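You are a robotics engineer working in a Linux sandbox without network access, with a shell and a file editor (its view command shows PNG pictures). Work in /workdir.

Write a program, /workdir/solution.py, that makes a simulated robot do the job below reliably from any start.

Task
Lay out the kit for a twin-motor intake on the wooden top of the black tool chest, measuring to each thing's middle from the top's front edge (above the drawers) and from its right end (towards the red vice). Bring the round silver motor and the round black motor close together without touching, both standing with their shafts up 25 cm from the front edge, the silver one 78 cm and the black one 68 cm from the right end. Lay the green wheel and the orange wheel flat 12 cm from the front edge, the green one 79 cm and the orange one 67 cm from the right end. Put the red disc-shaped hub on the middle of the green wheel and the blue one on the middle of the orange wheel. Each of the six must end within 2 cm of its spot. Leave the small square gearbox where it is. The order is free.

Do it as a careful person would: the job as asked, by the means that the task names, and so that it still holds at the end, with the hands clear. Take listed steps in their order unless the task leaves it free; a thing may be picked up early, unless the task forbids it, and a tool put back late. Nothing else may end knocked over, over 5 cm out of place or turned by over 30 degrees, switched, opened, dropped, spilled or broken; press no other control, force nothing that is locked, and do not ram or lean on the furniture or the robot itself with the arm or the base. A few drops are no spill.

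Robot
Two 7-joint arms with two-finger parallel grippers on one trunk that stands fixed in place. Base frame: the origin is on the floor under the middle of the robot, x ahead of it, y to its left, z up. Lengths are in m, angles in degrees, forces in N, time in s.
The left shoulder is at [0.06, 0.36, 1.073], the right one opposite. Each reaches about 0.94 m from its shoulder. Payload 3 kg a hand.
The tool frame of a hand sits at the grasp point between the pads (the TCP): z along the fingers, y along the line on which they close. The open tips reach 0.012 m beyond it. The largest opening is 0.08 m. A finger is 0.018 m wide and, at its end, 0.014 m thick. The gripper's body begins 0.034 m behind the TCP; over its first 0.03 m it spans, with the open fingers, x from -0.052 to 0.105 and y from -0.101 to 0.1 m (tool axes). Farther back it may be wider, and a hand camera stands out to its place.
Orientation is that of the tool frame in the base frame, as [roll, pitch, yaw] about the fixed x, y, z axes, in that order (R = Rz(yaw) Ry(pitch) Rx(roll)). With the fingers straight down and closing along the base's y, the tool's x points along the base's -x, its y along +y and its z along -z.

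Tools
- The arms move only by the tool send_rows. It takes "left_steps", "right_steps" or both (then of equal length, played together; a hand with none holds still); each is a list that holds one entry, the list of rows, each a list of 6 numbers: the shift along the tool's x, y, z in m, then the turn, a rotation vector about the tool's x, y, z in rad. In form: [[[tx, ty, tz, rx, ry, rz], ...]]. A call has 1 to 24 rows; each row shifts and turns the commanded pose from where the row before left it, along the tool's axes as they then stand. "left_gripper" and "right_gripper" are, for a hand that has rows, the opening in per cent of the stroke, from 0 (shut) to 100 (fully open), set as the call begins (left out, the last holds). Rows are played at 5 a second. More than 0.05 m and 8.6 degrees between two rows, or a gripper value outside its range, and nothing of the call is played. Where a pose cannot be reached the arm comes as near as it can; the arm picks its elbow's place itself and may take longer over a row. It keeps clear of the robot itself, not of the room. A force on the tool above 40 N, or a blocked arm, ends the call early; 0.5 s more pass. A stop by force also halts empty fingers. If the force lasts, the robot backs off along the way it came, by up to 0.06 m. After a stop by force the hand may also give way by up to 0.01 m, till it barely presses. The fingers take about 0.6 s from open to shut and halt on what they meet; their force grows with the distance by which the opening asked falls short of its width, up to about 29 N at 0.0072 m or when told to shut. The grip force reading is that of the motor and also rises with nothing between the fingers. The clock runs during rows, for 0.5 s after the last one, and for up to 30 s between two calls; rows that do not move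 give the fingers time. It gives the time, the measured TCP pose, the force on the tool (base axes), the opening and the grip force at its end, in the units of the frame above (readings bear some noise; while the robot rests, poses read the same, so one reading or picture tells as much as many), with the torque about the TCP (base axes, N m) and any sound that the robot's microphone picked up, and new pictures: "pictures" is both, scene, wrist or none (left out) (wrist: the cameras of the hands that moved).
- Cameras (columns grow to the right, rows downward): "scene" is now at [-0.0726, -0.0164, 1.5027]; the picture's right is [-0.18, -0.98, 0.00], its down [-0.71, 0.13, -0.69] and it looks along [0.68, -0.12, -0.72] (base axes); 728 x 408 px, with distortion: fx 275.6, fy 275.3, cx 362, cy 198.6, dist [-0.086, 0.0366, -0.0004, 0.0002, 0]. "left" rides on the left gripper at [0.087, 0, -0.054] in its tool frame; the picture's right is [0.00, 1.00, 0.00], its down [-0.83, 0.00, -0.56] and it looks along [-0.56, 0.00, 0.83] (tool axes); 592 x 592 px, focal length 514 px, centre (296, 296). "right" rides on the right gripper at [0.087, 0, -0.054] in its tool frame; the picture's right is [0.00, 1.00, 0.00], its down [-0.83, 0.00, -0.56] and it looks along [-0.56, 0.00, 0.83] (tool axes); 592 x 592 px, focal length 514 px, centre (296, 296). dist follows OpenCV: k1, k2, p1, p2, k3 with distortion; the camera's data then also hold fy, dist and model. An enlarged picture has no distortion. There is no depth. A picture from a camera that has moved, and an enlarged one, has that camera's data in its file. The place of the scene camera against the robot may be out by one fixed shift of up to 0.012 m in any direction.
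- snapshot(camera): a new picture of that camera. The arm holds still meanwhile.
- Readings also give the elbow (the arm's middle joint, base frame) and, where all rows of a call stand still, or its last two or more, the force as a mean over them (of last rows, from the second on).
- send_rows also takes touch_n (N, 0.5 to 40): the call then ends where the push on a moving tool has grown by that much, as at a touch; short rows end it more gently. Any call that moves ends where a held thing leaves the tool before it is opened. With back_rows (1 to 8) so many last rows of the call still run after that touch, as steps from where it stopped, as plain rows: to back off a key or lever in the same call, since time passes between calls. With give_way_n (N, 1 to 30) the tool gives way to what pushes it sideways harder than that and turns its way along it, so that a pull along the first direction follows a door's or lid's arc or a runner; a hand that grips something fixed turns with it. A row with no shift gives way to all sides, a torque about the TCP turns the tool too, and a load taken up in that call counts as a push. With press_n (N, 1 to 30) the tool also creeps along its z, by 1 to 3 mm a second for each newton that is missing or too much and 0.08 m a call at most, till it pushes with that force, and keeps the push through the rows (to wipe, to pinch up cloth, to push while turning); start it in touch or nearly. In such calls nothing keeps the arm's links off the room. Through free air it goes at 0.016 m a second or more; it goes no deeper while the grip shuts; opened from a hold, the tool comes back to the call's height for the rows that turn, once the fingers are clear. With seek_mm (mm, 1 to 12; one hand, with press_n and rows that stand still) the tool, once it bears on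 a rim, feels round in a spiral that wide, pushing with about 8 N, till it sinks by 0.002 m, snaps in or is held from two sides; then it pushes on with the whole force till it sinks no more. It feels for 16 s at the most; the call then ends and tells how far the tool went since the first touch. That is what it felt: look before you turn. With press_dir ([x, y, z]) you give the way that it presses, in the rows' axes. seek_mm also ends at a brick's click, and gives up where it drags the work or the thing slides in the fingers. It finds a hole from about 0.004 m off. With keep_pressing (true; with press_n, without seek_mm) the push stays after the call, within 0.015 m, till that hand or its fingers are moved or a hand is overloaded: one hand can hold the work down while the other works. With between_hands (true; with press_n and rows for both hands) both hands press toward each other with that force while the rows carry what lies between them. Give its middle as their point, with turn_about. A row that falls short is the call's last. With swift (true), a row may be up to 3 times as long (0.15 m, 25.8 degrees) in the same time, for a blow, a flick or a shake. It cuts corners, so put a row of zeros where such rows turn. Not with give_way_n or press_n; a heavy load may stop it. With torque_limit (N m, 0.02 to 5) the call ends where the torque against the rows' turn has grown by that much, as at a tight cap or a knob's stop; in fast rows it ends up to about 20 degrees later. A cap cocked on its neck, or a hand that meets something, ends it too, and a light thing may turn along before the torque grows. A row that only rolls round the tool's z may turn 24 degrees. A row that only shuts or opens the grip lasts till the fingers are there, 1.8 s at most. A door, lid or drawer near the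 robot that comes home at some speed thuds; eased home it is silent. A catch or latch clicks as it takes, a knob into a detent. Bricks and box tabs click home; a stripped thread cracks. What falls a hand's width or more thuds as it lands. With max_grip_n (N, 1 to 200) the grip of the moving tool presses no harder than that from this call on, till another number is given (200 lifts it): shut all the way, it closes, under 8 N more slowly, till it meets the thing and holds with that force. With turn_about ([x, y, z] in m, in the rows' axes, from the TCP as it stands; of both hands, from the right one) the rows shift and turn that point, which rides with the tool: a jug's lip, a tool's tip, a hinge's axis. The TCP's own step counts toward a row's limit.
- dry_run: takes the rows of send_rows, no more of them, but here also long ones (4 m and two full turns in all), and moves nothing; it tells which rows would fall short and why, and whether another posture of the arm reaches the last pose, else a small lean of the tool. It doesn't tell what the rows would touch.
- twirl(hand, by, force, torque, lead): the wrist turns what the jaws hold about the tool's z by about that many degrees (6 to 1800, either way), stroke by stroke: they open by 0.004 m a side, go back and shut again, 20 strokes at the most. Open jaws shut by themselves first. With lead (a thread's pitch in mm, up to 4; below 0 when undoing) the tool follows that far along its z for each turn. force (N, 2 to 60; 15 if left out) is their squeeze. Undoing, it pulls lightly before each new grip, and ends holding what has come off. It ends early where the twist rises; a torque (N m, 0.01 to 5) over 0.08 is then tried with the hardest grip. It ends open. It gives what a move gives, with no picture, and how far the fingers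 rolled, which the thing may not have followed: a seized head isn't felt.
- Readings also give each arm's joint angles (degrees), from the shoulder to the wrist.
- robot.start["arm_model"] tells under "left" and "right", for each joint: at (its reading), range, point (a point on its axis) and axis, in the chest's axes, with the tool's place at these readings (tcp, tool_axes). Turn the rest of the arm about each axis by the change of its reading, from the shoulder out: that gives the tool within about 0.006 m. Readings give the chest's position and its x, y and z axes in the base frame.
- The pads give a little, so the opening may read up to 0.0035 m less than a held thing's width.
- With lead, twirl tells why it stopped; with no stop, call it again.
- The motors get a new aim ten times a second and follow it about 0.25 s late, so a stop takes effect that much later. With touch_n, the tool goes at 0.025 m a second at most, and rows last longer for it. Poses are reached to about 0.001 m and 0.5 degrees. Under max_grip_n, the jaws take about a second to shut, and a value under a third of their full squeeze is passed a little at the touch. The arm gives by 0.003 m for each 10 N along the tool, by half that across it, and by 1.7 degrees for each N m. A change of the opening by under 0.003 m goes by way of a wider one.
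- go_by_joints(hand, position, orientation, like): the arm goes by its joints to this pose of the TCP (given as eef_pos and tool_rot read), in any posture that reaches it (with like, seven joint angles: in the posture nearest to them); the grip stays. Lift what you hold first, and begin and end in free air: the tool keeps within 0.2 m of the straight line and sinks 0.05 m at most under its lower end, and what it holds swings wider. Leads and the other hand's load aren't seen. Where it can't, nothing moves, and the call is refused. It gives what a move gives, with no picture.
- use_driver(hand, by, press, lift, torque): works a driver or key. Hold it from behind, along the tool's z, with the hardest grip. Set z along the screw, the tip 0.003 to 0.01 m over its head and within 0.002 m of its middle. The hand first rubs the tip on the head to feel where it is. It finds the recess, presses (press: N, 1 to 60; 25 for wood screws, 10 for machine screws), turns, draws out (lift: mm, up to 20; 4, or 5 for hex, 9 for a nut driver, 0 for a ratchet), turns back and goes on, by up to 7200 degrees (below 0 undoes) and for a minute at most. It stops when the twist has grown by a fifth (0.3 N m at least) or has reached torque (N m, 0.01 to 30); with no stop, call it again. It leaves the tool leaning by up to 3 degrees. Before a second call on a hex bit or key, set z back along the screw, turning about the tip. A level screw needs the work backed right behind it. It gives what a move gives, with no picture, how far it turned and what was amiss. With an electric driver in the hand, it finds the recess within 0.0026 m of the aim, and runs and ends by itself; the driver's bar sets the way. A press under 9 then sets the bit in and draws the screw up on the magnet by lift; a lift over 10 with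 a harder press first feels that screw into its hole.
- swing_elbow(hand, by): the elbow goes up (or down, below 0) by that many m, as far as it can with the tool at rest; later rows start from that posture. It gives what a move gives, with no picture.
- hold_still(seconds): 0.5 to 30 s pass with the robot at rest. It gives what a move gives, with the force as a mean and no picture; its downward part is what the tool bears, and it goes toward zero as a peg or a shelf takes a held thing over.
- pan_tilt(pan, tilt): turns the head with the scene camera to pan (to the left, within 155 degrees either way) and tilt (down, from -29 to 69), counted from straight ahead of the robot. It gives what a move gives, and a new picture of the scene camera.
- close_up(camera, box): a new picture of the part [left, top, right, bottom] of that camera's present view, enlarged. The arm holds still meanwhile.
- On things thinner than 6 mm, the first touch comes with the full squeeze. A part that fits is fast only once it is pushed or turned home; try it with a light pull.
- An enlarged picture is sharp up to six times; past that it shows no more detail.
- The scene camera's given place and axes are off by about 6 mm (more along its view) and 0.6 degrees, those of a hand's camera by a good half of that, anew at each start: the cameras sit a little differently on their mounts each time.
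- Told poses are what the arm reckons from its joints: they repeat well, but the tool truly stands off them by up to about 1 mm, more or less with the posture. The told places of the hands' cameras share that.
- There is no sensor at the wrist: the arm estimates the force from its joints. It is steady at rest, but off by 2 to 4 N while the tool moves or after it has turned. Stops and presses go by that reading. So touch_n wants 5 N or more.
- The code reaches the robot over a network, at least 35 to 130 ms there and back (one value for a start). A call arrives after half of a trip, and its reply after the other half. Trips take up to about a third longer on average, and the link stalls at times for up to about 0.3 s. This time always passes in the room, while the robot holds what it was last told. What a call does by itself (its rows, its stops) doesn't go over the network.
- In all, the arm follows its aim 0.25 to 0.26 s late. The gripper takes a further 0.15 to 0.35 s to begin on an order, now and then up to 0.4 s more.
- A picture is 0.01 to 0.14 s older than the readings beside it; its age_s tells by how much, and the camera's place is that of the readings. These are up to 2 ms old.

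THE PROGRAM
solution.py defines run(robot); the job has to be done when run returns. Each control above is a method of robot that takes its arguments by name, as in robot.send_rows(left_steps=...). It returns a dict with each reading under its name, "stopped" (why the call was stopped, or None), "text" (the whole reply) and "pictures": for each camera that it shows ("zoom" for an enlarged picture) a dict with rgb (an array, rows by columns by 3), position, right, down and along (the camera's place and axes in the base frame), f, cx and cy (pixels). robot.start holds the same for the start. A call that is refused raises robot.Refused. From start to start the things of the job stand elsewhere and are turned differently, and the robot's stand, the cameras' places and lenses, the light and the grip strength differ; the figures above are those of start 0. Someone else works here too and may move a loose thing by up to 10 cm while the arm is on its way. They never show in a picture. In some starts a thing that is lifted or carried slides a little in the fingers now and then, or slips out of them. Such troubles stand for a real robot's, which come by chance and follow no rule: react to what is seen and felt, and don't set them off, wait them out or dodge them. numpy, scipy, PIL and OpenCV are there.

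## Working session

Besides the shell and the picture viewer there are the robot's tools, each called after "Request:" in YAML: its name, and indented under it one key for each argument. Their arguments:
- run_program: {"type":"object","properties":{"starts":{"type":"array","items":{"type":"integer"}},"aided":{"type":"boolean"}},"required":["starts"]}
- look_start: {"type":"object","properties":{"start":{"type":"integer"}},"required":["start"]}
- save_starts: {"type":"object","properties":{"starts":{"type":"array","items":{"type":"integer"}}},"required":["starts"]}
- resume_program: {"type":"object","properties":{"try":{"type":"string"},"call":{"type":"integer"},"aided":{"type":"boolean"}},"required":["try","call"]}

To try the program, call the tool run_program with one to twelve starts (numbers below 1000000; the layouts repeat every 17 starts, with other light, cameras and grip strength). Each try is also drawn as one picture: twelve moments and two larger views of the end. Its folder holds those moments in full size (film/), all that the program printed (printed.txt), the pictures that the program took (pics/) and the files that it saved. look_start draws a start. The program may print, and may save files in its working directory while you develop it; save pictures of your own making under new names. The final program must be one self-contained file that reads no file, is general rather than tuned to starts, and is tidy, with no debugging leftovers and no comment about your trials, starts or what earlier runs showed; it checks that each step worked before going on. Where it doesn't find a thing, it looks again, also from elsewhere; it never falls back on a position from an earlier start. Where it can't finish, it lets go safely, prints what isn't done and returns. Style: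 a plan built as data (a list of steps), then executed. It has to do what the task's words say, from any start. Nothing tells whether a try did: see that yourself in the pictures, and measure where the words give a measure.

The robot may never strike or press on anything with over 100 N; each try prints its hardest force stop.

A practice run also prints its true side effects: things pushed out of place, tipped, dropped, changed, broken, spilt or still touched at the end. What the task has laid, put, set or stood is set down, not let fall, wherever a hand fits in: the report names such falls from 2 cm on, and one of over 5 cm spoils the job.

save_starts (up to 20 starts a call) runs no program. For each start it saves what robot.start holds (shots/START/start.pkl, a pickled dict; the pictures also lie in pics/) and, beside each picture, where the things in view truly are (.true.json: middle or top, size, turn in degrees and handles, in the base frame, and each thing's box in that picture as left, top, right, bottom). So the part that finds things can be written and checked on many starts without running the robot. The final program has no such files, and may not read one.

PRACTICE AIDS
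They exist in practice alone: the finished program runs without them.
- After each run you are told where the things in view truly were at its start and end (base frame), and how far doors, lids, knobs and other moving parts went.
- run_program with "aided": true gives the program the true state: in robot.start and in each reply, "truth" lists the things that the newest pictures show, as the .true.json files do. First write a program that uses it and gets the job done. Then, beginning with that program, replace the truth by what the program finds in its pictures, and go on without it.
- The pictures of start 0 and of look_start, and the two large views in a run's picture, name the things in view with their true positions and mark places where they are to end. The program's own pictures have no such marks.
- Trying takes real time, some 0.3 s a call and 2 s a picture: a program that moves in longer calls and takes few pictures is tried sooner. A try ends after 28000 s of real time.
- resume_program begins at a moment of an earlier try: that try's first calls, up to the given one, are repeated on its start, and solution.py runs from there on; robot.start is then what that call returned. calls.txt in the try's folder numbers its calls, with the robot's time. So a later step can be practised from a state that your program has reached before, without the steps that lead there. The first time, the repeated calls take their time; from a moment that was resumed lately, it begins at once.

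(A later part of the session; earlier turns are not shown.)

View /workdir/pics/m0.png

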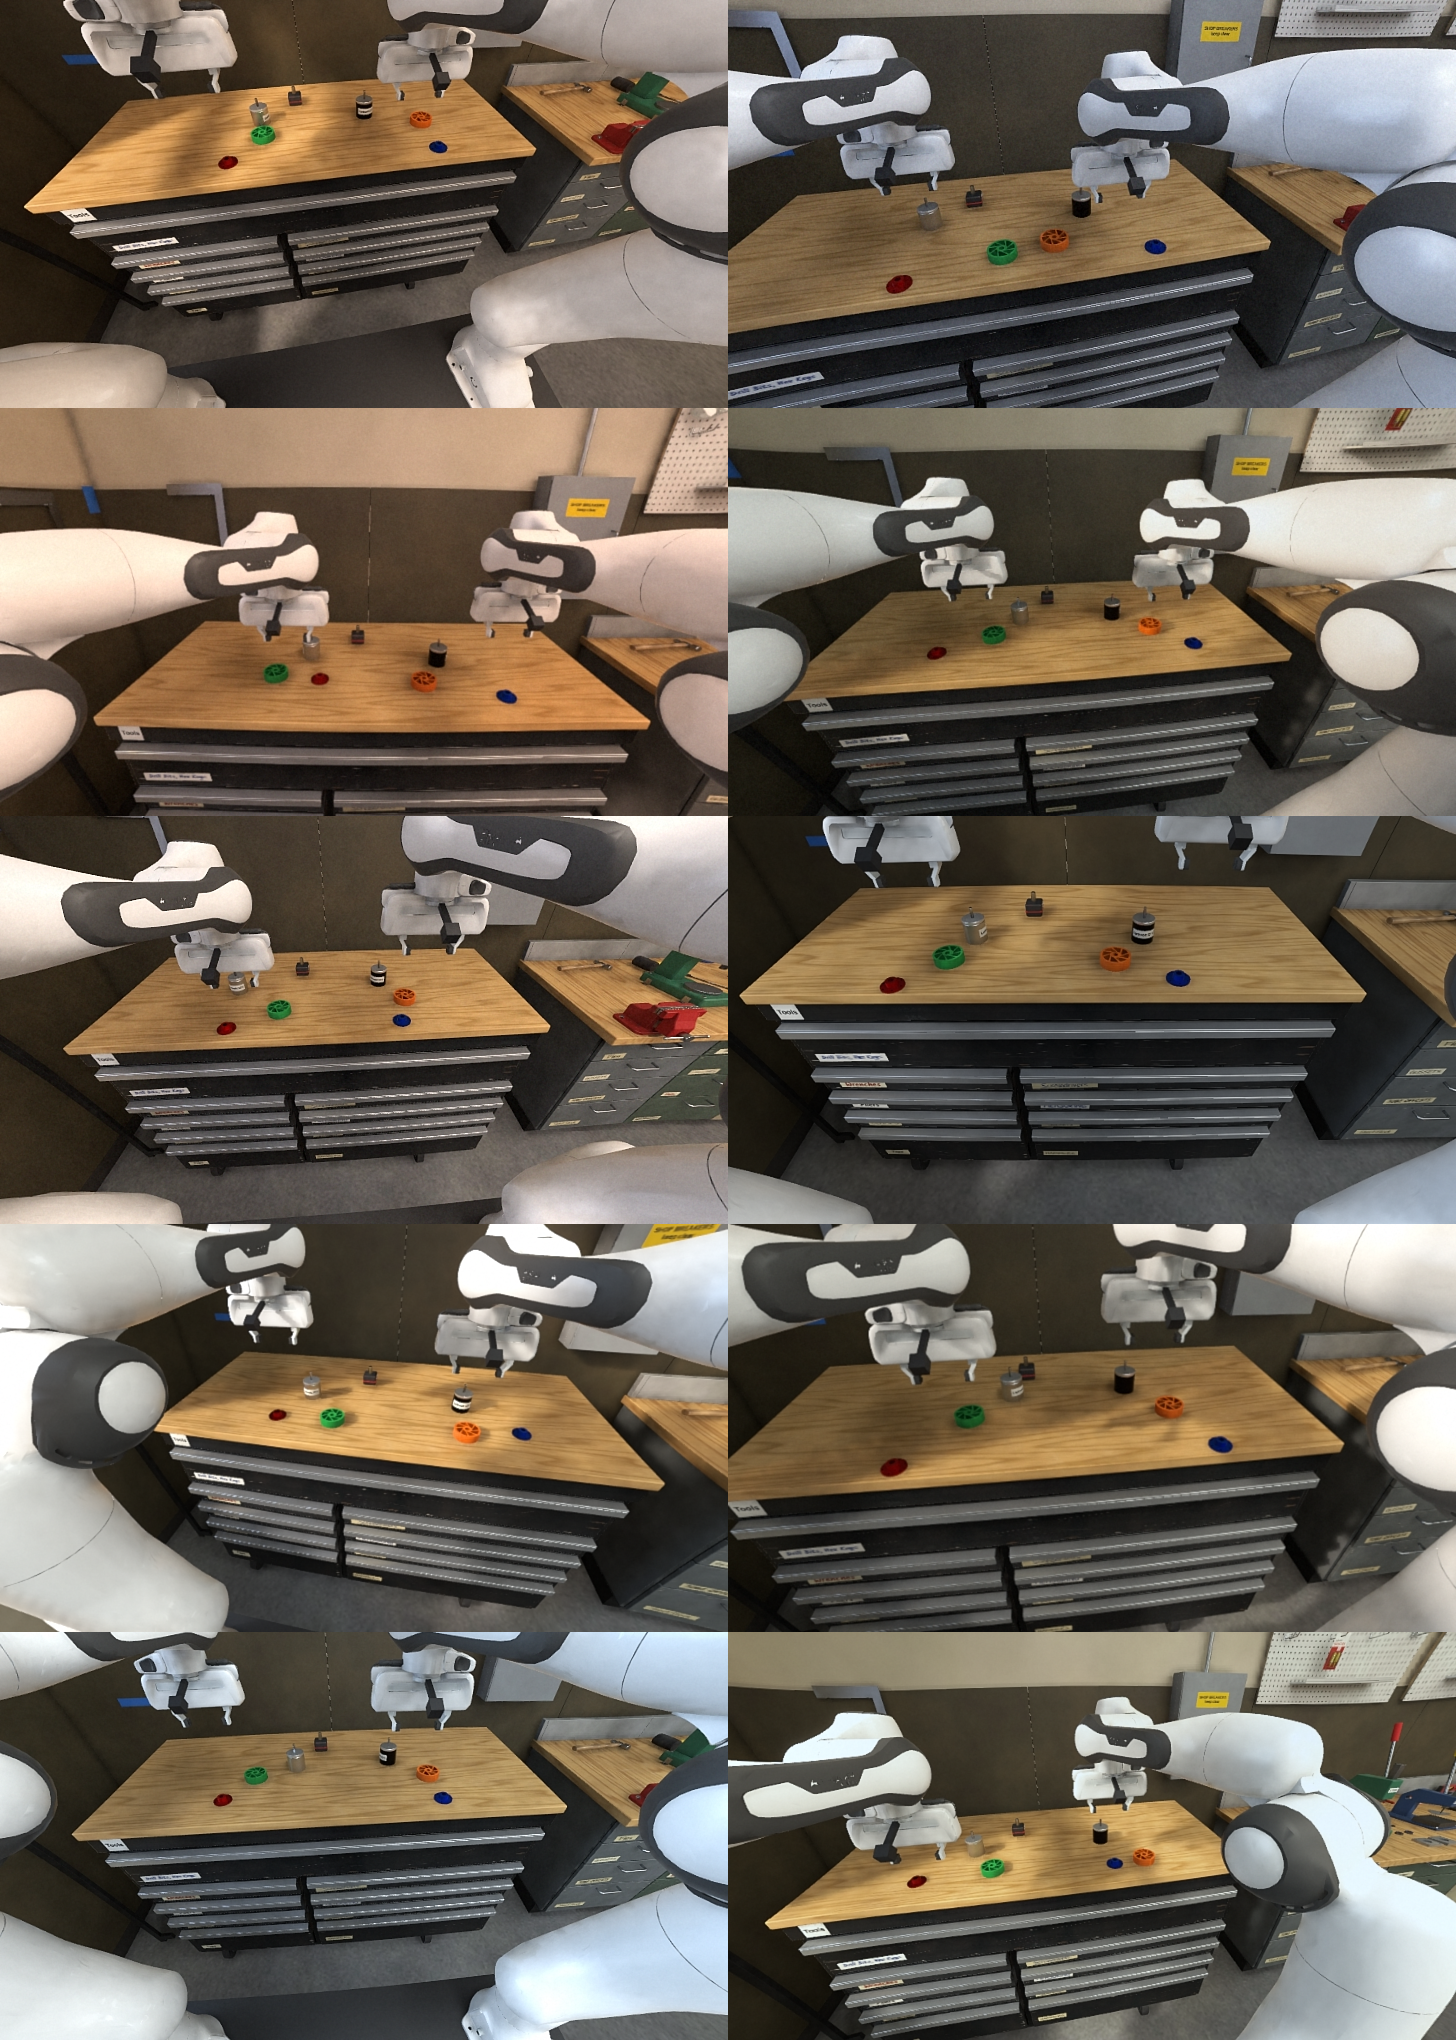

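View /workdir/pics/m1.png

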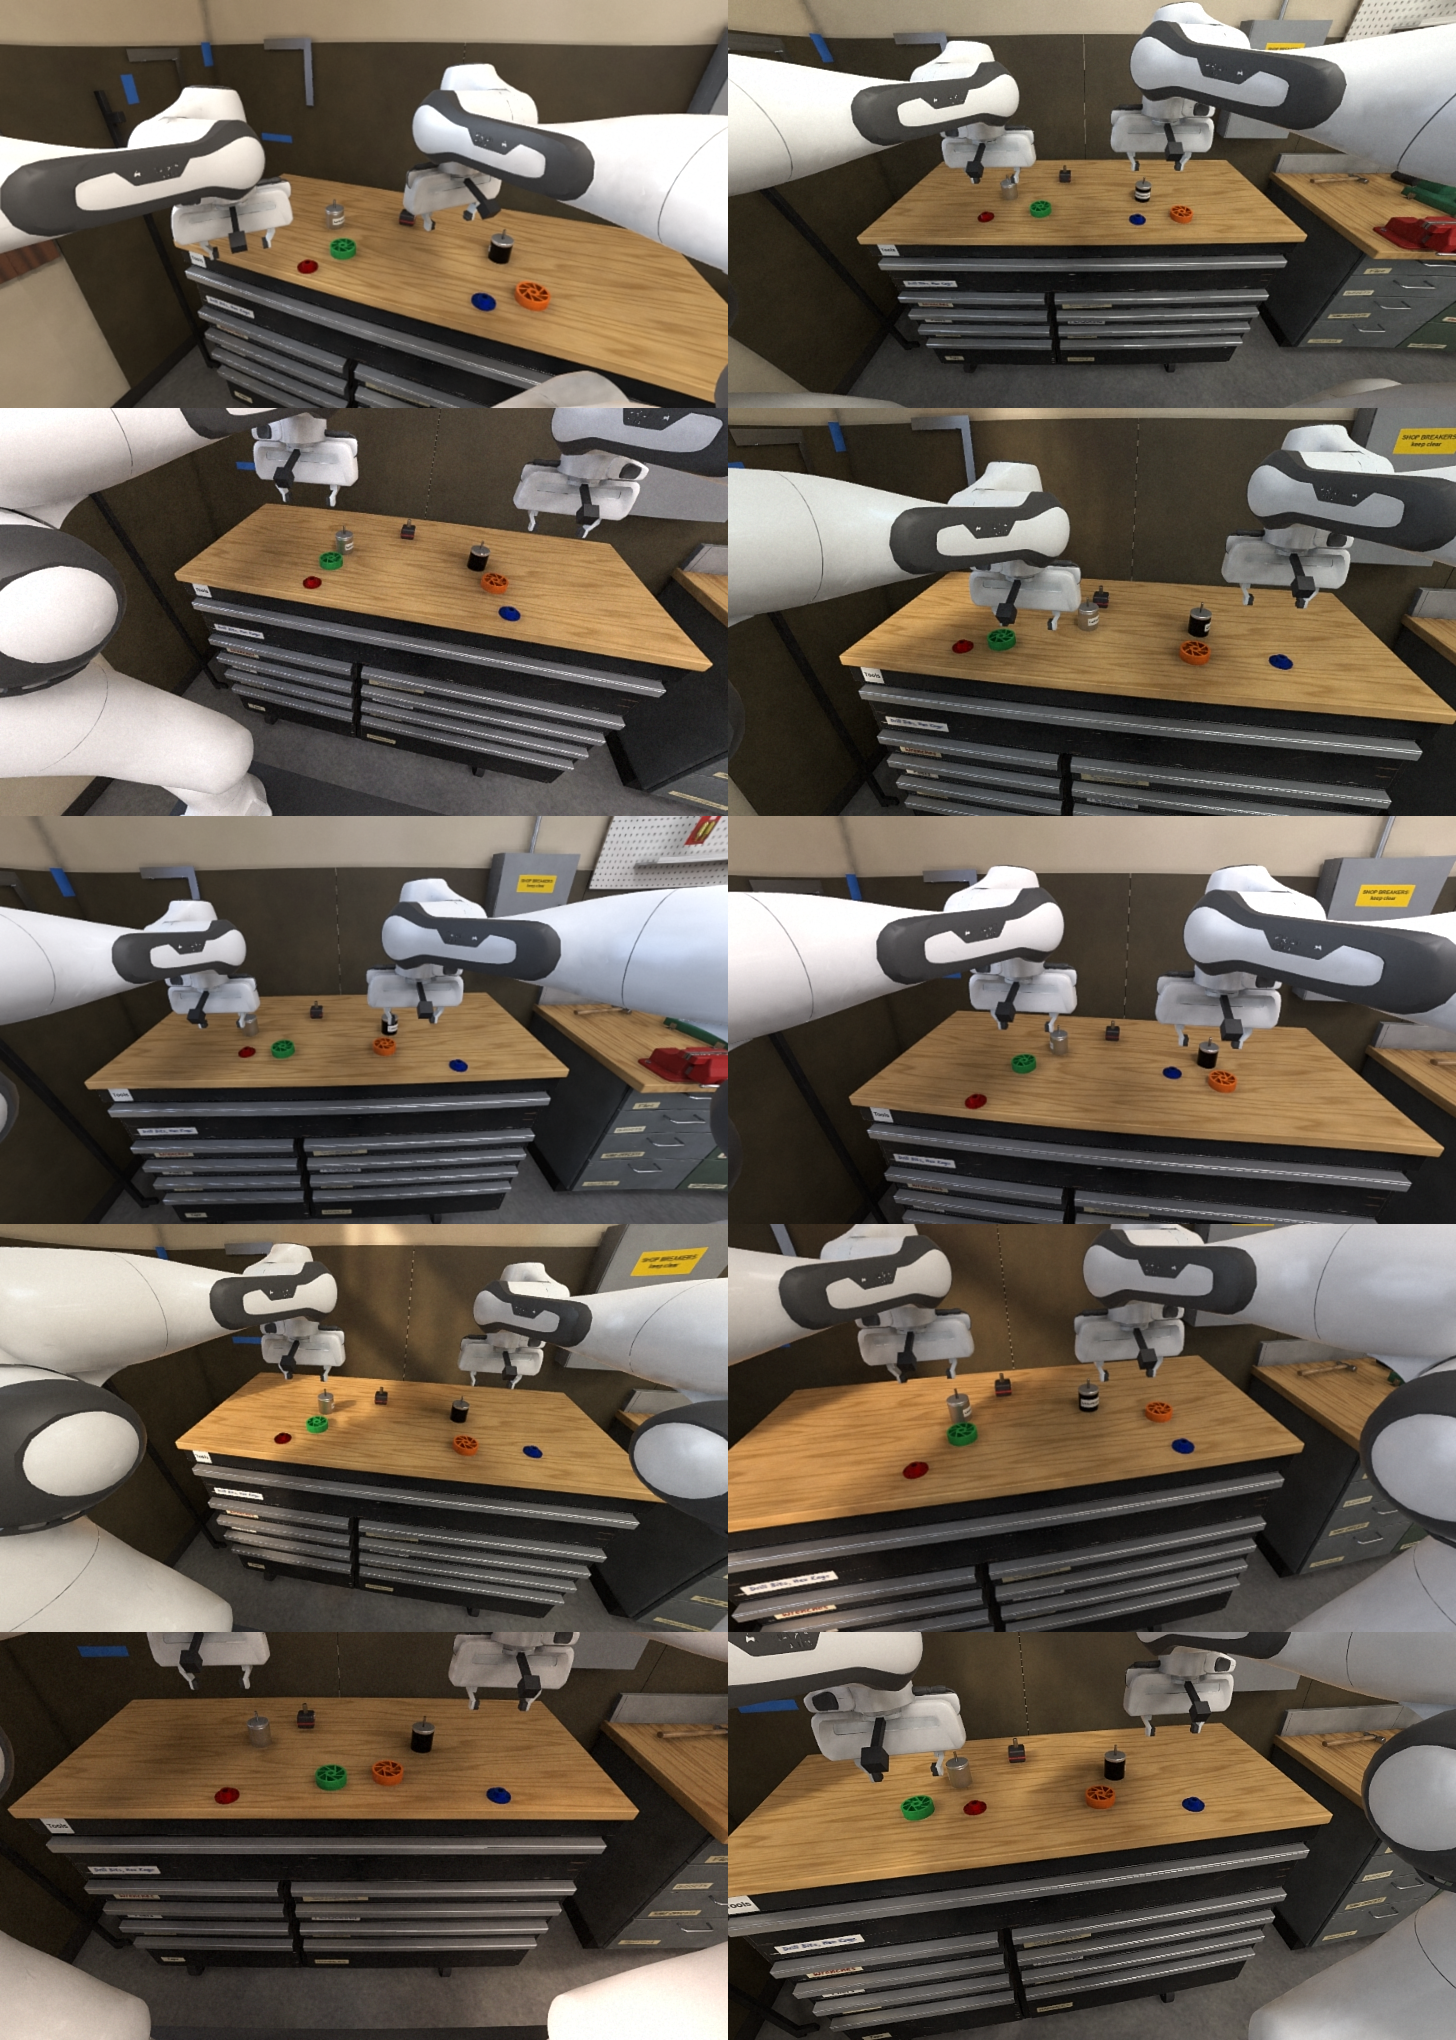

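Request:
look_start:
  start: 10

```text
time_s: 0.0
left_eef_pos: [0.4844, -0.018, 1.2074]
left_tool_rot: [-180.0, -0.1, -179.9]
left_force: [0.0, 0.0, 0.0]
left_wrist_torque: [0.0, 0.0, 0.0]
left_finger_gap: 0.0802
left_grasp_force: 0.0
left_joint angles: [37.8, 1.1, 3.9, 97.0, 0.0, 81.9, 41.8]
left_elbow: [0.1259, 0.301, 1.3869]
right_eef_pos: [0.3829, -0.4078, 1.2341]
right_tool_rot: [-180.0, 0.0, 180.0]
right_force: [0.0, 0.0, 0.0]
right_wrist_torque: [0.0, 0.0, 0.0]
right_finger_gap: 0.0802
right_grasp_force: 0.0
right_joint angles: [-1.9, -41.6, -4.4, 132.3, -2.9, 89.2, -5.1]
right_elbow: [-0.088, -0.362, 1.3639]
chest position: [0.0, -0.0001, 1.0729]
chest axes: [[1.0, 0.0004, 0.0], [-0.0004, 1.0, 0.0], [0.0, 0.0, 1.0]]
head pan, tilt: [-22.8, 25.5]
pictures: runs/002_start10/pics/000_scene.png, runs/002_start10/pics/000_right.png, runs/002_start10/pics/000_left.png
```

```bash
cd /workdir; python3 -c "
import pickle,numpy as np
s=pickle.load(open('shots/0/start.pkl','rb'))
def hit(p,u,v,z):
    d=p['along']+p['right']*(u-p['cx'])/p['f']+p['down']*(v-p['cy'])/p['f']
    return p['position']+d*(z-p['position'][2])/d[2]
p=s['pictures']['right']
print(hit(p,300,192,0.995),hit(p,300,177,0.965))
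p=s['pictures']['left']
print(hit(p,300,228,0.995),hit(p,300,215,0.965))
from PIL import Image
im=Image.new('RGB',(296*6,296*4))
k=0
for i in range(1,13):
  for c in ('left','right'):
    im.paste(Image.open(f'shots/{i}/pics/000_{c}.png').resize((296,296)),((k%6)*296,(k//6)*296));k+=1
im.save('pics/m2.png')
"
```

```text
[ 0.53531214 -0.26320887  0.995     ] [ 0.53761249 -0.26297268  0.965     ]
[0.54020621 0.20128972 0.995     ] [0.5432089  0.20152009 0.965     ]
```

View /workdir/pics/m2.png

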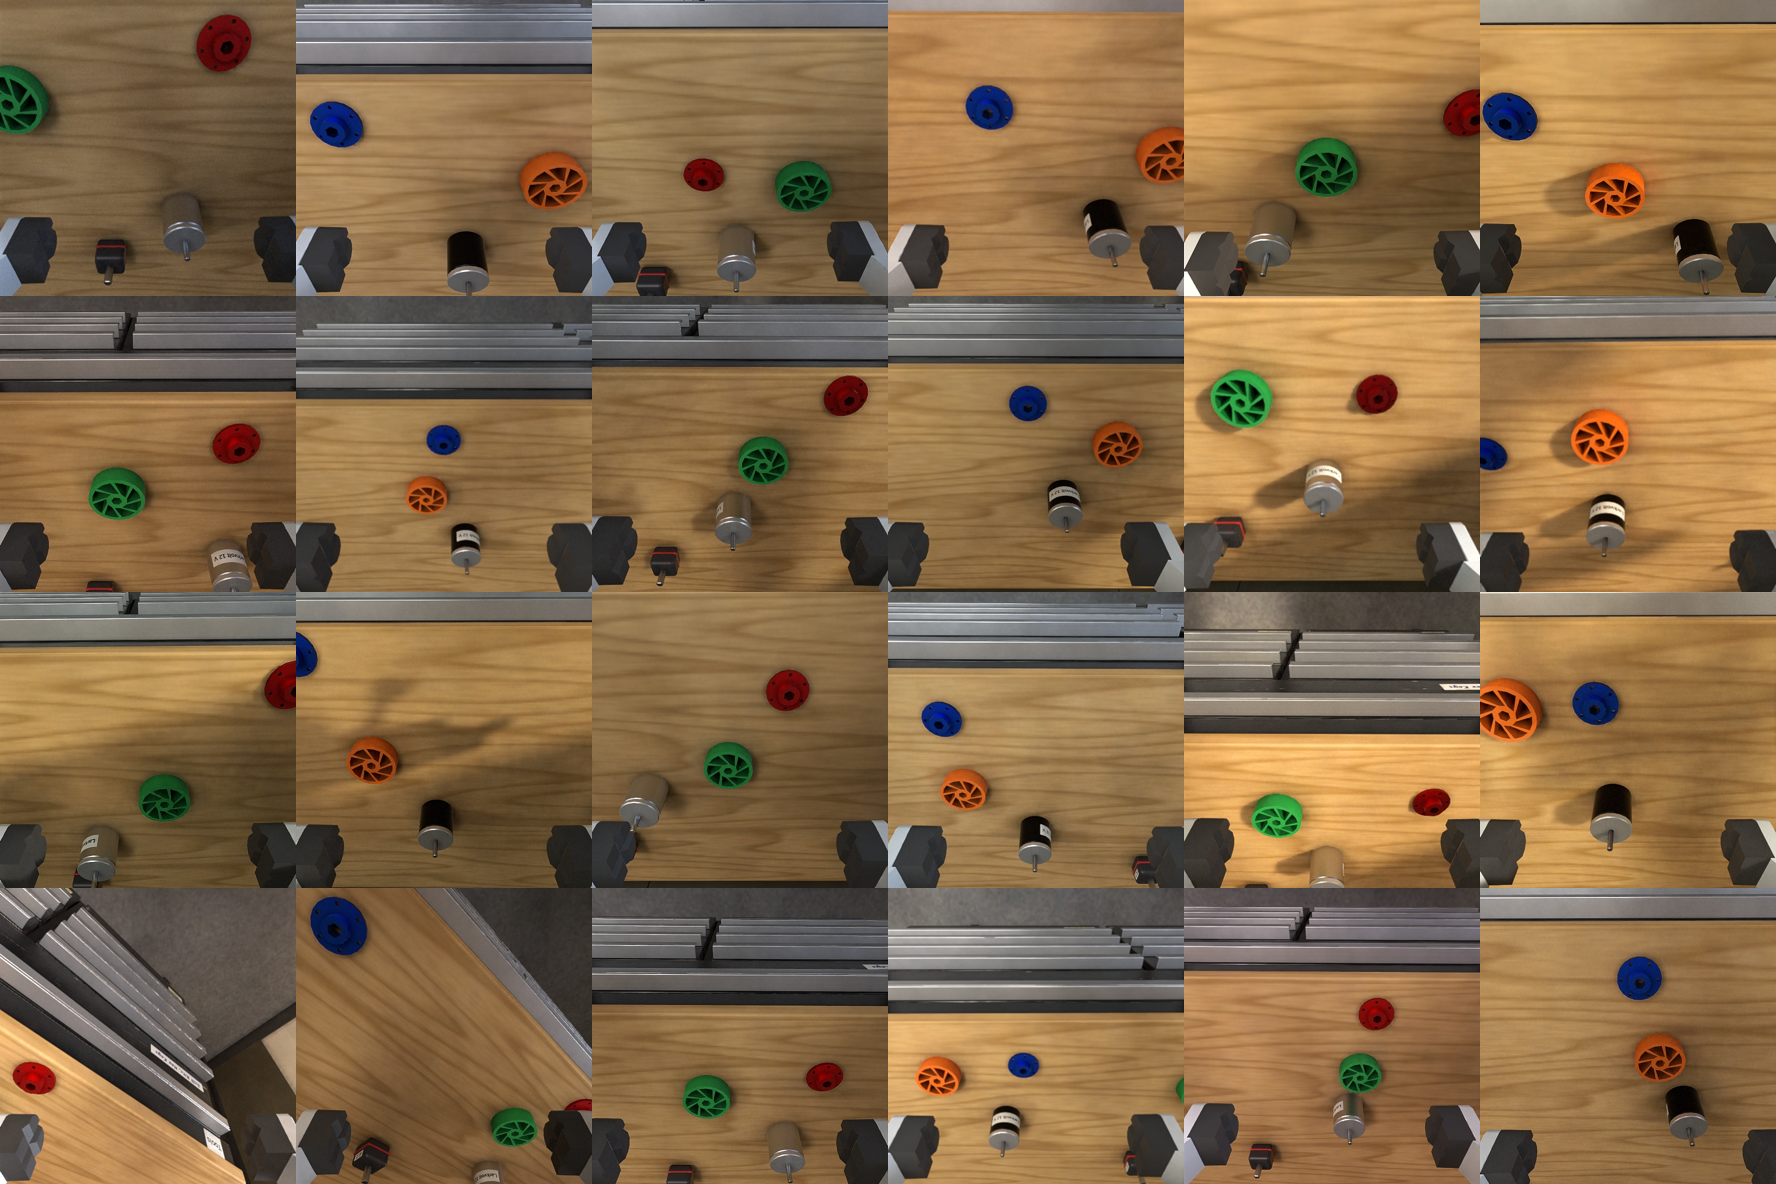

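```bash
cd /workdir; mkdir -p dev; cat > dev/xbase.py <<'E'
import numpy as np, cv2, pickle, time
from scipy.spatial.transform import Rotation as Rot

SHOULDER={'left':np.array([0.06,0.36,1.073]),'right':np.array([0.06,-0.36,1.073])}
def tool(heading, tilt, flip=True):
    h,t=np.radians([heading,tilt])
    f=np.array([np.cos(h),np.sin(h),0]); up=np.array([0,0,1.])
    z=np.sin(t)*f-np.cos(t)*up
    x=np.cos(t)*f+np.sin(t)*up
    if not flip: x=-x
    return np.column_stack([x,np.cross(z,x),z])
class X:
    def __init__(s,robot):
        s.r=robot; s.last=robot.start; s.log=[]
    def pose(s,h):
        return np.array(s.last[h+'_eef_pos']),Rot.from_euler('xyz',s.last[h+'_tool_rot'],degrees=True).as_matrix()
    def rows(s,h,way,step=0.04,turn=8):
        p,R=s.pose(h); rows=[]
        for q,Q in way:
            q=np.array(q,float); Q=R if Q is None else Q
            rv=Rot.from_matrix(R.T@Q).as_rotvec()
            n=max(1,int(np.ceil(max(np.linalg.norm(q-p)/step,np.degrees(np.linalg.norm(rv))/turn))))
            for i in range(n):
                Ri=R@Rot.from_rotvec(rv*i/n).as_matrix()
                rows.append([float(v) for v in np.r_[Ri.T@(q-p)/n,rv/n]])
            p,R=q,Q
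        return rows
    def go(s,h,way,step=0.04,**kw):
        rows=s.rows(h,way,step)
        for i in range(0,len(rows),24):
            s.last=s.r.send_rows(**{h+'_steps':[rows[i:i+24]]},**kw)
            if s.last['stopped']: break
        s.say(h,'go err %.4f'%np.linalg.norm(s.pose(h)[0]-way[-1][0]))
        return s.last
    def grip(s,h,v,n=1,**kw):
        s.last=s.r.send_rows(**{h+'_steps':[[[0]*6]*n],h+'_gripper':v},**kw); s.say(h,'grip')
    def say(s,h,w):
        l=s.last
        print(w,h,'t',l['time_s'],l[h+'_eef_pos'],l[h+'_tool_rot'],'F',l[h+'_force'],'gap',l[h+'_finger_gap'],l[h+'_grasp_force'],'q',l[h+'_joint angles'],l['stopped'])
    def snap(s,c,tag,box=None):
        r=s.r.snapshot(camera=c) if box is None else s.r.close_up(camera=c,box=box)
        s.log.append((tag,c,{k:v for k,v in s.last.items() if k!='pictures'},r))
        return r
    def save(s):
        pickle.dump(s.log,open('log.pkl','wb'))
def head(h,p):
    d=np.array(p)[:2]-SHOULDER[h][:2]; return np.degrees(np.arctan2(d[1],d[0]))
E
cat dev/xbase.py > solution.py; cat >> solution.py <<'E'
def run(robot):
    x=X(robot)
    print(robot.start['truth'])
    Z=0.995
    try:
        for h in ('left','right'):
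            p,R=x.pose(h)
            sg=1 if h=='left' else -1
            q=np.array([0.5,0.45*sg,1.25])
            x.go(h,[(q,None)])
            x.go(h,[(q,tool(90,0,False)),(q,tool(179,0,False)),(q,tool(0,34))])
        print(x.last['text'])
        r=x.snap('scene','s'); print(r['text'], r.keys())
        h='left'
        for name,p,zt in (('motor',(0.85,0.169),0.07),('wheel',(0.749,0.156),0.025),('hub',(0.632,0.254),0.018)):
            R=tool(head(h,p),34)
            x.go(h,[([p[0],p[1],Z+0.14],R)])
            x.snap(h,name+'_hi')
            if name!='motor':
                x.go(h,[([p[0],p[1],Z+0.06],R)])
                x.snap(h,name+'_lo')
                r=x.snap(h,name+'_zoom',[196,296,396,496]); print(r['text'])
                x.go(h,[([p[0],p[1],Z+0.14],R)])
        p=(0.85,0.169);R=tool(head(h,p),38)
        x.go(h,[([p[0],p[1],Z+0.14],R)])
        x.go(h,[([p[0],p[1],Z+0.095],R)])
        x.snap(h,'motor_lo')
        r=x.go(h,[([p[0],p[1],Z+0.05],R)],step=0.005,touch_n=6); print(r['text'])
        x.snap(h,'motor_in')
        x.go(h,[([p[0],p[1],Z+0.06],R)])
        x.grip(h,0); print(x.last['text'])
        x.snap(h,'motor_held')
        x.go(h,[([p[0],p[1],Z+0.09],R)],step=0.01)
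        x.last=robot.hold_still(seconds=0.5); print(x.last['text'])
        x.snap(h,'motor_up'); x.snap('scene','s2')
        p=(0.79,0.06);R=tool(head(h,p),38)
        x.go(h,[([p[0],p[1],Z+0.09],R)],step=0.02)
        x.snap(h,'motor_over')
        r=x.go(h,[([p[0],p[1],Z+0.05],R)],step=0.004,touch_n=6); print(r['text'])
        x.grip(h,100)
        x.go(h,[([p[0],p[1],Z+0.14],R)])
        x.snap(h,'motor_set')
        r=robot.dry_run(left_steps=[[[0.1,0,0.1,0,0,0],[0.1,0,0.1,0,0,0]]]); print(r)
        r=robot.dry_run(left_steps=[[[0.0,0,-0.1,0,0,0]]]); print(r)
        p=(0.749,0.156);R=tool(head(h,p),20)
        x.go(h,[([p[0],p[1],Z+0.14],R)])
        x.go(h,[([p[0],p[1],Z+0.045],R)])
        x.snap(h,'wheel_pre')
        r=x.go(h,[([p[0],p[1],Z+0.005],R)],step=0.004,touch_n=6); print(r['text'])
        x.go(h,[([p[0],p[1],Z+0.017],R)])
        x.snap(h,'wheel_in')
        x.grip(h,0)
        x.snap(h,'wheel_held')
        x.go(h,[([p[0],p[1],Z+0.045],R)],step=0.01)
        p=(0.66,0.07);R=tool(head(h,p),20)
        x.go(h,[([p[0],p[1],Z+0.045],R)],step=0.02)
        r=x.go(h,[([p[0],p[1],Z+0.01],R)],step=0.004,touch_n=6)
        x.grip(h,100)
        x.go(h,[([p[0],p[1],Z+0.1],R)],step=0.02)
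        p=(0.632,0.254);R=tool(head(h,p),0)
        x.go(h,[([p[0],p[1],Z+0.1],R)])
        x.go(h,[([p[0],p[1],Z+0.04],R)])
        x.snap(h,'hub_pre')
        r=x.go(h,[([p[0],p[1],Z+0.005],R)],step=0.004,touch_n=6)
        x.go(h,[([p[0],p[1],Z+0.02],R)])
        x.grip(h,0)
        x.snap(h,'hub_held')
        x.go(h,[([p[0],p[1],Z+0.06],R)],step=0.01)
        p=(0.66,0.07);R=tool(head(h,p),0)
        x.go(h,[([p[0],p[1],Z+0.08],R)],step=0.02)
        x.snap(h,'hub_over'); x.snap('scene','s3')
        r=x.go(h,[([p[0],p[1],Z+0.035],R)],step=0.004,touch_n=6)
        x.grip(h,100)
        x.go(h,[([p[0],p[1],Z+0.14],R)],step=0.02)
        x.snap(h,'hub_set')
    finally:
        x.save()
E
```

```text
(no output)
```

Request:
run_program:
  starts: [0]
  aided: true

```text
start 0: the program ran to its end; ended at 92 s after 79 calls; force stops 0; side effects: none; picture: runs/003_start0/film.png
truly, at the start (base frame, m): motor middle [0.85, 0.169, 1.042], turned 0.0 degrees; tool chest top top [0.85, 0.02, 0.995], turned -90.0 degrees; motor middle [0.836, -0.199, 1.042], turned -79.0 degrees; intake wheel middle [0.749, 0.156, 1.007], turned 132.0 degrees; intake wheel middle [0.752, -0.388, 1.007], turned 49.0 degrees; wheel hub middle [0.632, 0.254, 1.004], turned -84.0 degrees; wheel hub middle [0.595, -0.394, 1.004], turned 46.0 degrees
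truly, at the end (base frame, m): tool chest top top [0.85, 0.02, 0.995], turned -90.0 degrees; motor middle [0.836, -0.199, 1.042], turned -79.0 degrees; intake wheel middle [0.749, 0.156, 1.007], turned 132.0 degrees; intake wheel middle [0.752, -0.388, 1.007], turned 49.0 degrees; wheel hub middle [0.632, 0.254, 1.004], turned -84.0 degrees; wheel hub middle [0.595, -0.394, 1.004], turned 46.0 degrees; drill bits drawer middle [0.732, 0.02, 0.781], slid to 0.0 (shut 0.0, open 0.408); gearbox middle [0.98, 0.049, 1.03], turned 0.0 degrees
truly, parts that move: drill bits drawer slides from 0 (shut) to 408 (open) mm: 0 at the start, 0 to 0 on the way, 0 at the end
[-174.6, -26.2, -35.2] F [-0.3, -1.7, -0.2] gap 0.0 22.5 q [-90.7, -68.3, 85.3, 111.9, 88.5, 68.2, 118.6] None
go err 0.0602 left t 74.3 [0.6888, 0.155, 1.041] [-174.6, -26.2, -35.2] F [-0.6, -1.7, 0.0] gap 0.0 23.3 q [-90.7, -68.3, 85.3, 111.9, 88.5, 68.2, 118.6] None
go err 0.0898 left t 75.1 [0.6888, 0.155, 1.041] [-174.6, -26.2, -35.2] F [-0.7, -1.5, 0.3] gap 0.0 22.8 q [-90.7, -68.3, 85.3, 111.9, 88.5, 68.2, 118.6] None
go err 0.0898 left t 77.0 [0.6868, 0.1488, 1.0388] [-174.5, -26.2, -35.7] F [0.5, 0.1, -0.8] gap 0.0 22.1 q [-90.7, -73.2, 83.2, 112.0, 92.1, 72.1, 118.6] None
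grip left t 78.5 [0.6868, 0.1488, 1.0388] [-174.6, -26.2, -35.7] F [0.7, 0.4, -0.8] gap 0.0801 0.1 q [-90.7, -73.2, 83.2, 112.0, 92.1, 72.1, 118.6] None
go err 0.0982 left t 79.3 [0.6864, 0.1468, 1.0398] [-174.6, -26.1, -35.7] F [0.1, 0.3, -0.5] gap 0.0801 0.1 q [-90.5, -73.1, 83.1, 111.9, 92.0, 72.1, 118.9] None
go err 0.1322 left t 80.2 [0.685, 0.1461, 1.0399] [-174.6, -26.2, -35.7] F [-0.1, -0.9, 0.4] gap 0.0801 0.0 q [-90.3, -73.1, 83.0, 112.1, 92.0, 72.1, 118.9] None
go err 0.1204 left t 81.0 [0.6851, 0.1461, 1.0398] [-174.6, -26.2, -35.7] F [0.5, -1.0, 0.3] gap 0.0801 0.0 q [-90.3, -73.1, 83.0, 112.1, 92.0, 72.1, 118.9] None
go err 0.1188 left t 83.2 [0.6834, 0.1527, 1.0349] [-175.3, -24.8, -35.4] F [0.6, 0.3, -0.4] gap 0.0801 0.0 q [-90.2, -65.0, 87.1, 112.2, 85.2, 66.4, 118.8] None
go err 0.1141 left t 84.2 [0.6825, 0.1536, 1.0349] [-175.6, -24.3, -35.3] F [0.8, 0.6, -1.0] gap 0.0801 0.1 q [-90.9, -71.9, 83.5, 112.1, 90.0, 73.0, 118.7] None
grip left t 85.9 [0.6825, 0.1537, 1.0349] [-175.6, -24.3, -35.3] F [-0.1, 0.2, -0.9] gap 0.0 22.7 q [-91.0, -71.9, 83.6, 112.0, 90.0, 73.0, 118.7] None
go err 0.1140 left t 86.9 [0.6824, 0.1537, 1.0349] [-175.6, -24.3, -35.3] F [0.0, 0.3, -1.0] gap 0.0 23.1 q [-91.0, -71.9, 83.6, 112.0, 90.0, 73.0, 118.7] None
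go err 0.0955 left t 87.8 [0.6824, 0.1537, 1.0349] [-175.6, -24.3, -35.3] F [0.0, 0.4, -1.2] gap 0.0 22.5 q [-91.0, -71.9, 83.6, 112.0, 90.0, 73.0, 118.7] None
go err 0.0846 left t 89.1 [0.6802, 0.1521, 1.0329] [-175.8, -23.9, -35.7] F [-0.4, -0.1, -0.1] gap 0.0 22.6 q [-90.6, -69.9, 84.6, 112.1, 88.3, 71.7, 118.5] None
grip left t 90.6 [0.6801, 0.1516, 1.033] [-175.8, -23.9, -35.8] F [-0.6, 0.7, 0.2] gap 0.0801 0.1 q [-90.5, -69.9, 84.6, 112.1, 88.3, 71.7, 118.5] None
go err 0.1322 left t 91.5 [0.6801, 0.1516, 1.0329] [-175.8, -23.9, -35.8] F [-1.1, 0.9, 0.3] gap 0.0801 0.2 q [-90.5, -69.9, 84.6, 112.1, 88.3, 71.7, 118.5] None
```

```bash
cd /workdir; ls runs/003_start0 runs/003_start0/*/; grep -n "^go\|^grip" runs/003_start0/printed.txt | cut -c1-260 | head -16; grep -v "^go\|^grip\|^left_\|^right_\|^chest\|^head" runs/003_start0/printed.txt | cut -c1-700 | tail -n +2 | head -30
```

```text
runs/003_start0:
calls.txt
film
film.png
log.pkl
pics
printed.txt
solution.py

runs/003_start0/film/:
00_0s.png
01_9s.png
02_21s.png
03_26s.png
04_41s.png
05_45s.png
06_60s.png
07_65s.png
08_76s.png
09_82s.png
10_88s.png
11_92s.png

runs/003_start0/pics/:
000_left.json
000_left.png
000_right.json
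000_right.png
000_scene.json
000_scene.png
009_scene.json
009_scene.png
011_left.json
011_left.png
013_left.json
013_left.png
015_left.json
015_left.png
016_zoom.json
016_zoom.png
020_left.json
020_left.png
022_left.json
022_left.png
023_zoom.json
023_zoom.png
027_left.json
027_left.png
033_left.json
033_left.png
037_left.json
037_left.png
041_left.json
041_left.png
042_scene.json
042_scene.png
044_left.json
044_left.png
052_left.json
052_left.png
058_left.json
058_left.png
064_left.json
064_left.png
066_left.json
066_left.png
076_left.json
076_left.png
082_left.json
082_left.png
086_left.json
086_left.png
087_scene.json
087_scene.png
091_left.json
091_left.png
2:go err 0.0011 left t 2.8 [0.5, 0.449, 1.2495] [-180.0, 0.0, -180.0] F [-1.8, -2.0, 0.3] gap 0.0801 0.1 q [3.4, -20.0, -12.1, 113.0, -4.1, 86.6, -7.7] None
3:go err 0.0019 left t 11.7 [0.5002, 0.4518, 1.2494] [-179.8, -33.9, -0.2] F [-1.7, -4.7, 1.7] gap 0.0801 0.2 q [-106.6, -81.8, 42.1, 132.8, 81.0, 102.8, 118.0] None
4:go err 0.0005 right t 13.4 [0.5, -0.4495, 1.2498] [179.8, -0.1, -179.9] F [-0.7, 1.7, 0.2] gap 0.0801 0.0 q [-1.7, -19.6, -8.1, 113.0, -2.5, 86.6, -9.3] None
5:go err 0.0003 right t 20.4 [0.5001, -0.4502, 1.2502] [179.6, -33.8, 0.0] F [-1.1, 4.8, -1.4] gap 0.0801 0.1 q [20.2, -43.3, -26.5, 139.2, -20.9, 47.7, -175.5] None
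28:go err 0.4438 left t 21.7 [0.5154, 0.4397, 1.2432] [-179.6, -33.7, -1.1] F [-2.6, -4.6, 0.3] gap 0.0801 0.0 q [-118.4, -93.7, 39.5, 131.9, 91.6, 116.7, 118.6] None
29:go err 0.3798 left t 22.7 [0.5172, 0.4373, 1.2416] [-179.6, -33.7, -1.0] F [-2.6, -5.3, 0.3] gap 0.0801 0.0 q [-117.4, -93.3, 40.0, 131.9, 91.4, 115.8, 119.0] None
30:go err 0.4052 left t 23.7 [0.519, 0.4346, 1.2386] [-179.5, -33.2, -1.6] F [-1.5, -4.7, -0.8] gap 0.0801 0.1 q [-117.2, -93.4, 40.3, 131.8, 91.3, 115.8, 118.7] None
32:go err 0.3728 left t 24.9 [0.5211, 0.4329, 1.237] [-179.5, -33.2, -2.1] F [-2.2, -4.3, 0.3] gap 0.0801 0.1 q [-116.9, -93.4, 40.7, 131.7, 91.6, 115.7, 118.6] None
33:go err 0.2311 left t 25.7 [0.5224, 0.4308, 1.2357] [-179.5, -33.2, -2.1] F [-3.0, -5.1, 2.3] gap 0.0801 0.0 q [-116.5, -93.7, 40.9, 131.9, 91.8, 115.5, 118.9] None
34:go err 0.2667 left t 26.7 [0.5254, 0.4261, 1.2287] [-179.6, -33.2, -2.6] F [-2.4, -4.8, 0.3] gap 0.0801 0.0 q [-113.0, -91.9, 42.8, 132.5, 90.4, 111.9, 119.0] None
36:go err 0.2214 left t 27.9 [0.5261, 0.4249, 1.2277] [-179.5, -33.2, -3.1] F [-2.4, -5.1, 0.9] gap 0.0801 0.1 q [-112.0, -91.1, 43.3, 132.6, 90.0, 110.9, 118.6] None
37:go err 0.4217 left t 28.7 [0.5268, 0.4235, 1.2278] [-179.5, -33.3, -3.1] F [-2.3, -5.8, 0.9] gap 0.0801 0.1 q [-112.5, -91.8, 43.1, 132.5, 90.5, 111.5, 118.8] None
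38:go err 0.4315 left t 29.5 [0.5286, 0.4224, 1.2266] [-179.6, -33.2, -3.0] F [-2.6, -4.5, 1.2] gap 0.0801 0.0 q [-110.5, -90.0, 44.1, 132.4, 89.3, 109.1, 119.1] None
39:go err 0.3521 left t 38.2 [0.5874, 0.3714, 1.1636] [-177.1, -29.9, -11.9] F [-2.2, -1.7, 0.1] gap 0.0801 0.1 q [-98.4, -82.0, 57.8, 129.8, 88.1, 92.7, 118.6] None
62:go err 0.3457 left t 39.1 [0.5896, 0.3696, 1.162] [-177.1, -29.9, -11.9] F [-2.4, -1.0, -1.0] gap 0.0801 0.0 q [-98.4, -82.1, 58.1, 129.7, 88.3, 92.4, 118.8] None
63:grip left t 41.0 [0.5895, 0.3695, 1.162] [-177.1, -29.9, -11.9] F [-2.0, -1.1, -0.8] gap 0.0 22.8 q [-98.4, -82.1, 58.1, 129.7, 88.3, 92.4, 118.8] None
time_s: 20.4
right joints allow a turn about the tool's z of: [350.0, -60.0]
taken dict_keys(['stopped', 'text', 'taken', 'truth', 'pictures'])
2.96 times; it has an f, cx and cy of its own
2.96 times; it has an f, cx and cy of its own
time_s: 38.2
left hand out of reach, approached as far as the arm can: row 2 (row 2: joint 7 at its end (1 is at the shoulder); short by 0.004 m and 0.0 degrees)
left joints allow a turn about the tool's z of: [330.0, 0.0]
time_s: 41.0
left joints allow a turn about the tool's z of: [330.0, 0.0]
time_s: 44.3
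time_s: 55.5
left hand out of reach, approached as far as the arm can: row 1 (row 1: joint 7 at its end (1 is at the shoulder); short by 0.004 m and 0.0 degrees)
left joints allow a turn about the tool's z of: [330.0, 0.0]
{'stopped': None, 'text': 'left hand would fall short: row 1, 2 (row 1: joint 7 at its end (1 is at the shoulder); short by 0.137 m and 0.0 degrees; another posture of the arm reaches the last pose)', 'left hand would fall short': 'row 1, 2 (row 1: joint 7 at its end (1 is at the shoulder); short by 0.137 m and 0.0 degrees; another posture of the arm reaches the last pose)', 'truth': [{'name': 'motor', 'centre': [0.85, 0.169, 1.042], 'size': [0.06, 0.06, 0.095], 'yaw': 0.0, 'tilt': 0, 'foot_top_z': [0.995, 1.09]}, {'name': 'tool chest top', 'top': [0.85, 0.02, 0.995], 'size': [1.4, 0.54], 'yaw': -90.0}, {'name': 'motor', 'centre': [0.836, -0.199, 1.042], 'size': [0.06, 0.06, 0.095], 'yaw': -
{'stopped': None, 'text': 'left hand would fall short: row 1 (row 1: joint 7 at its end (1 is at the shoulder); short by 0.062 m and 0.0 degrees; another posture of the arm reaches the last pose)', 'left hand would fall short': 'row 1 (row 1: joint 7 at its end (1 is at the shoulder); short by 0.062 m and 0.0 degrees; another posture of the arm reaches the last pose)', 'truth': [{'name': 'motor', 'centre': [0.85, 0.169, 1.042], 'size': [0.06, 0.06, 0.095], 'yaw': 0.0, 'tilt': 0, 'foot_top_z': [0.995, 1.09]}, {'name': 'tool chest top', 'top': [0.85, 0.02, 0.995], 'size': [1.4, 0.54], 'yaw': -90.0}, {'name': 'motor', 'centre': [0.836, -0.199, 1.042], 'size': [0.06, 0.06, 0.095], 'yaw': -79.0, 
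time_s: 70.7
left joints allow a turn about the tool's z of: [330.0, 0.0]
```

```bash
cd /workdir; python3 - <<'E'
s=open('solution.py').read()
s=s.replace("""            x.go(h,[(q,None)])
            x.go(h,[(q,tool(90,0,False)),(q,tool(179,0,False)),(q,tool(0,34))])
""","""            x.last=robot.go_by_joints(hand=h,position=list(q),orientation=list(Rot.from_matrix(tool(head(h,q),34)).as_euler('xyz',degrees=True)),like=[-10,-40,0,135,0,50,-180]); x.say(h,'joints')
""")
open('solution.py','w').write(s)
E
```

```text
(no output)
```

Request:
run_program:
  starts: [0]
  aided: true

```text
start 0: the program ran to its end; ended at 80 s after 65 calls; force stops 0; side effects: none; picture: runs/004_start0/film.png
truly, at the start (base frame, m): motor middle [0.85, 0.169, 1.042], turned 0.0 degrees; tool chest top top [0.85, 0.02, 0.995], turned -90.0 degrees; motor middle [0.836, -0.199, 1.042], turned -79.0 degrees; intake wheel middle [0.749, 0.156, 1.007], turned 132.0 degrees; intake wheel middle [0.752, -0.388, 1.007], turned 49.0 degrees; wheel hub middle [0.632, 0.254, 1.004], turned -84.0 degrees; wheel hub middle [0.595, -0.394, 1.004], turned 46.0 degrees
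truly, at the end (base frame, m): motor middle [0.789, 0.06, 1.042], turned -9.0 degrees; tool chest top top [0.85, 0.02, 0.995], turned -90.0 degrees; motor middle [0.836, -0.199, 1.042], turned -79.0 degrees; intake wheel middle [0.659, 0.07, 1.007], turned 123.0 degrees; intake wheel middle [0.752, -0.388, 1.007], turned 49.0 degrees; wheel hub middle [0.649, 0.149, 1.004], turned -94.0 degrees; wheel hub middle [0.595, -0.394, 1.004], turned 46.0 degrees; drill bits drawer middle [0.732, 0.02, 0.781], slid to 0.0 (shut 0.0, open 0.408)
truly, parts that move: drill bits drawer slides from 0 (shut) to 408 (open) mm: 0 at the start, 0 to 0 on the way, 0 at the end; wrenches drawer slides from 0 (shut) to 408 (open) mm: 0 at the start, 0 to 0 on the way, 0 at the end
2 28.8 q [5.2, 16.4, 21.4, 113.9, -10.6, 31.1, -172.7] stopped in row 9 (left hand): the force on the tool changed by as much as was asked; the commanded pose now lies on the row's line, as far along as the tool got
grip left t 58.7 [0.6594, 0.0696, 1.0123] [179.8, -20.1, -25.6] F [1.7, -0.6, 0.4] gap 0.0801 0.1 q [5.2, 16.4, 21.4, 113.9, -10.6, 31.1, -172.7] None
go err 0.0003 left t 60.4 [0.6598, 0.0702, 1.095] [-179.7, -20.0, -26.2] F [0.1, -0.9, -0.9] gap 0.0801 0.0 q [3.7, 10.7, 23.3, 108.5, -6.7, 41.8, -176.0] None
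go err 0.0010 left t 62.0 [0.6311, 0.2539, 1.0947] [179.7, -0.3, -10.5] F [-0.4, 0.1, -0.6] gap 0.0801 0.0 q [-5.5, 4.8, 16.4, 109.4, -1.1, 65.8, -179.2] None
go err 0.0005 left t 63.0 [0.6324, 0.2541, 1.0353] [-179.6, 0.4, -10.5] F [-1.0, 0.2, -0.2] gap 0.0801 0.0 q [-5.0, 8.4, 16.2, 113.7, -3.1, 58.8, -177.9] None
go err 0.0073 left t 65.8 [0.6325, 0.2541, 1.0073] [179.9, 0.0, -10.5] F [-0.1, 0.5, 0.1] gap 0.0801 0.2 q [-5.1, 10.0, 16.1, 116.0, -3.3, 54.5, -177.8] stopped in row 9 (left hand): the force on the tool changed by as much as was asked; the commanded pose now lies on the row's line, as far along as the tool got
go err 0.0004 left t 66.7 [0.6323, 0.2543, 1.015] [179.8, 0.0, -10.5] F [0.7, 0.2, -0.3] gap 0.0801 0.0 q [-5.2, 9.4, 16.2, 115.6, -2.9, 55.4, -178.0] None
grip left t 68.3 [0.6323, 0.2543, 1.0151] [179.8, 0.0, -10.5] F [0.5, 0.3, -0.3] gap 0.0262 29.6 q [-5.1, 9.4, 16.2, 115.6, -2.9, 55.4, -178.0] None
go err 0.0005 left t 69.9 [0.6319, 0.2536, 1.0553] [-179.7, -0.1, -10.5] F [1.0, -0.2, -0.9] gap 0.0262 28.4 q [-5.1, 6.8, 16.4, 112.7, -2.6, 60.8, -178.2] None
go err 0.0125 left t 72.6 [0.6578, 0.0821, 1.073] [179.9, 0.2, -24.6] F [0.1, -1.2, -2.2] gap 0.0 22.2 q [5.4, 21.0, 23.0, 91.6, -8.4, 69.3, -174.6] stopped in row 10 (left hand): the held thing left the tool; the commanded pose is now the measured one
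go err 0.0025 left t 76.3 [0.6605, 0.0714, 1.032] [-180.0, -0.2, -25.9] F [-1.0, -1.0, 2.4] gap 0.0 22.3 q [6.2, 23.9, 23.0, 93.6, -10.1, 64.3, -174.1] stopped in row 12 (left hand): the force on the tool changed by as much as was asked; the commanded pose now lies on the row's line, as far along as the tool got
grip left t 77.7 [0.6605, 0.0713, 1.0321] [-180.0, -0.2, -25.9] F [-0.3, -0.8, 0.8] gap 0.0798 0.1 q [6.2, 23.9, 23.0, 93.6, -10.1, 64.3, -174.1] None
go err 0.0012 left t 79.5 [0.6603, 0.0709, 1.1343] [179.9, 0.2, -25.9] F [-0.1, -0.6, 2.2] gap 0.0798 0.0 q [6.4, 21.7, 24.1, 81.8, -8.7, 78.6, -175.2] None
```

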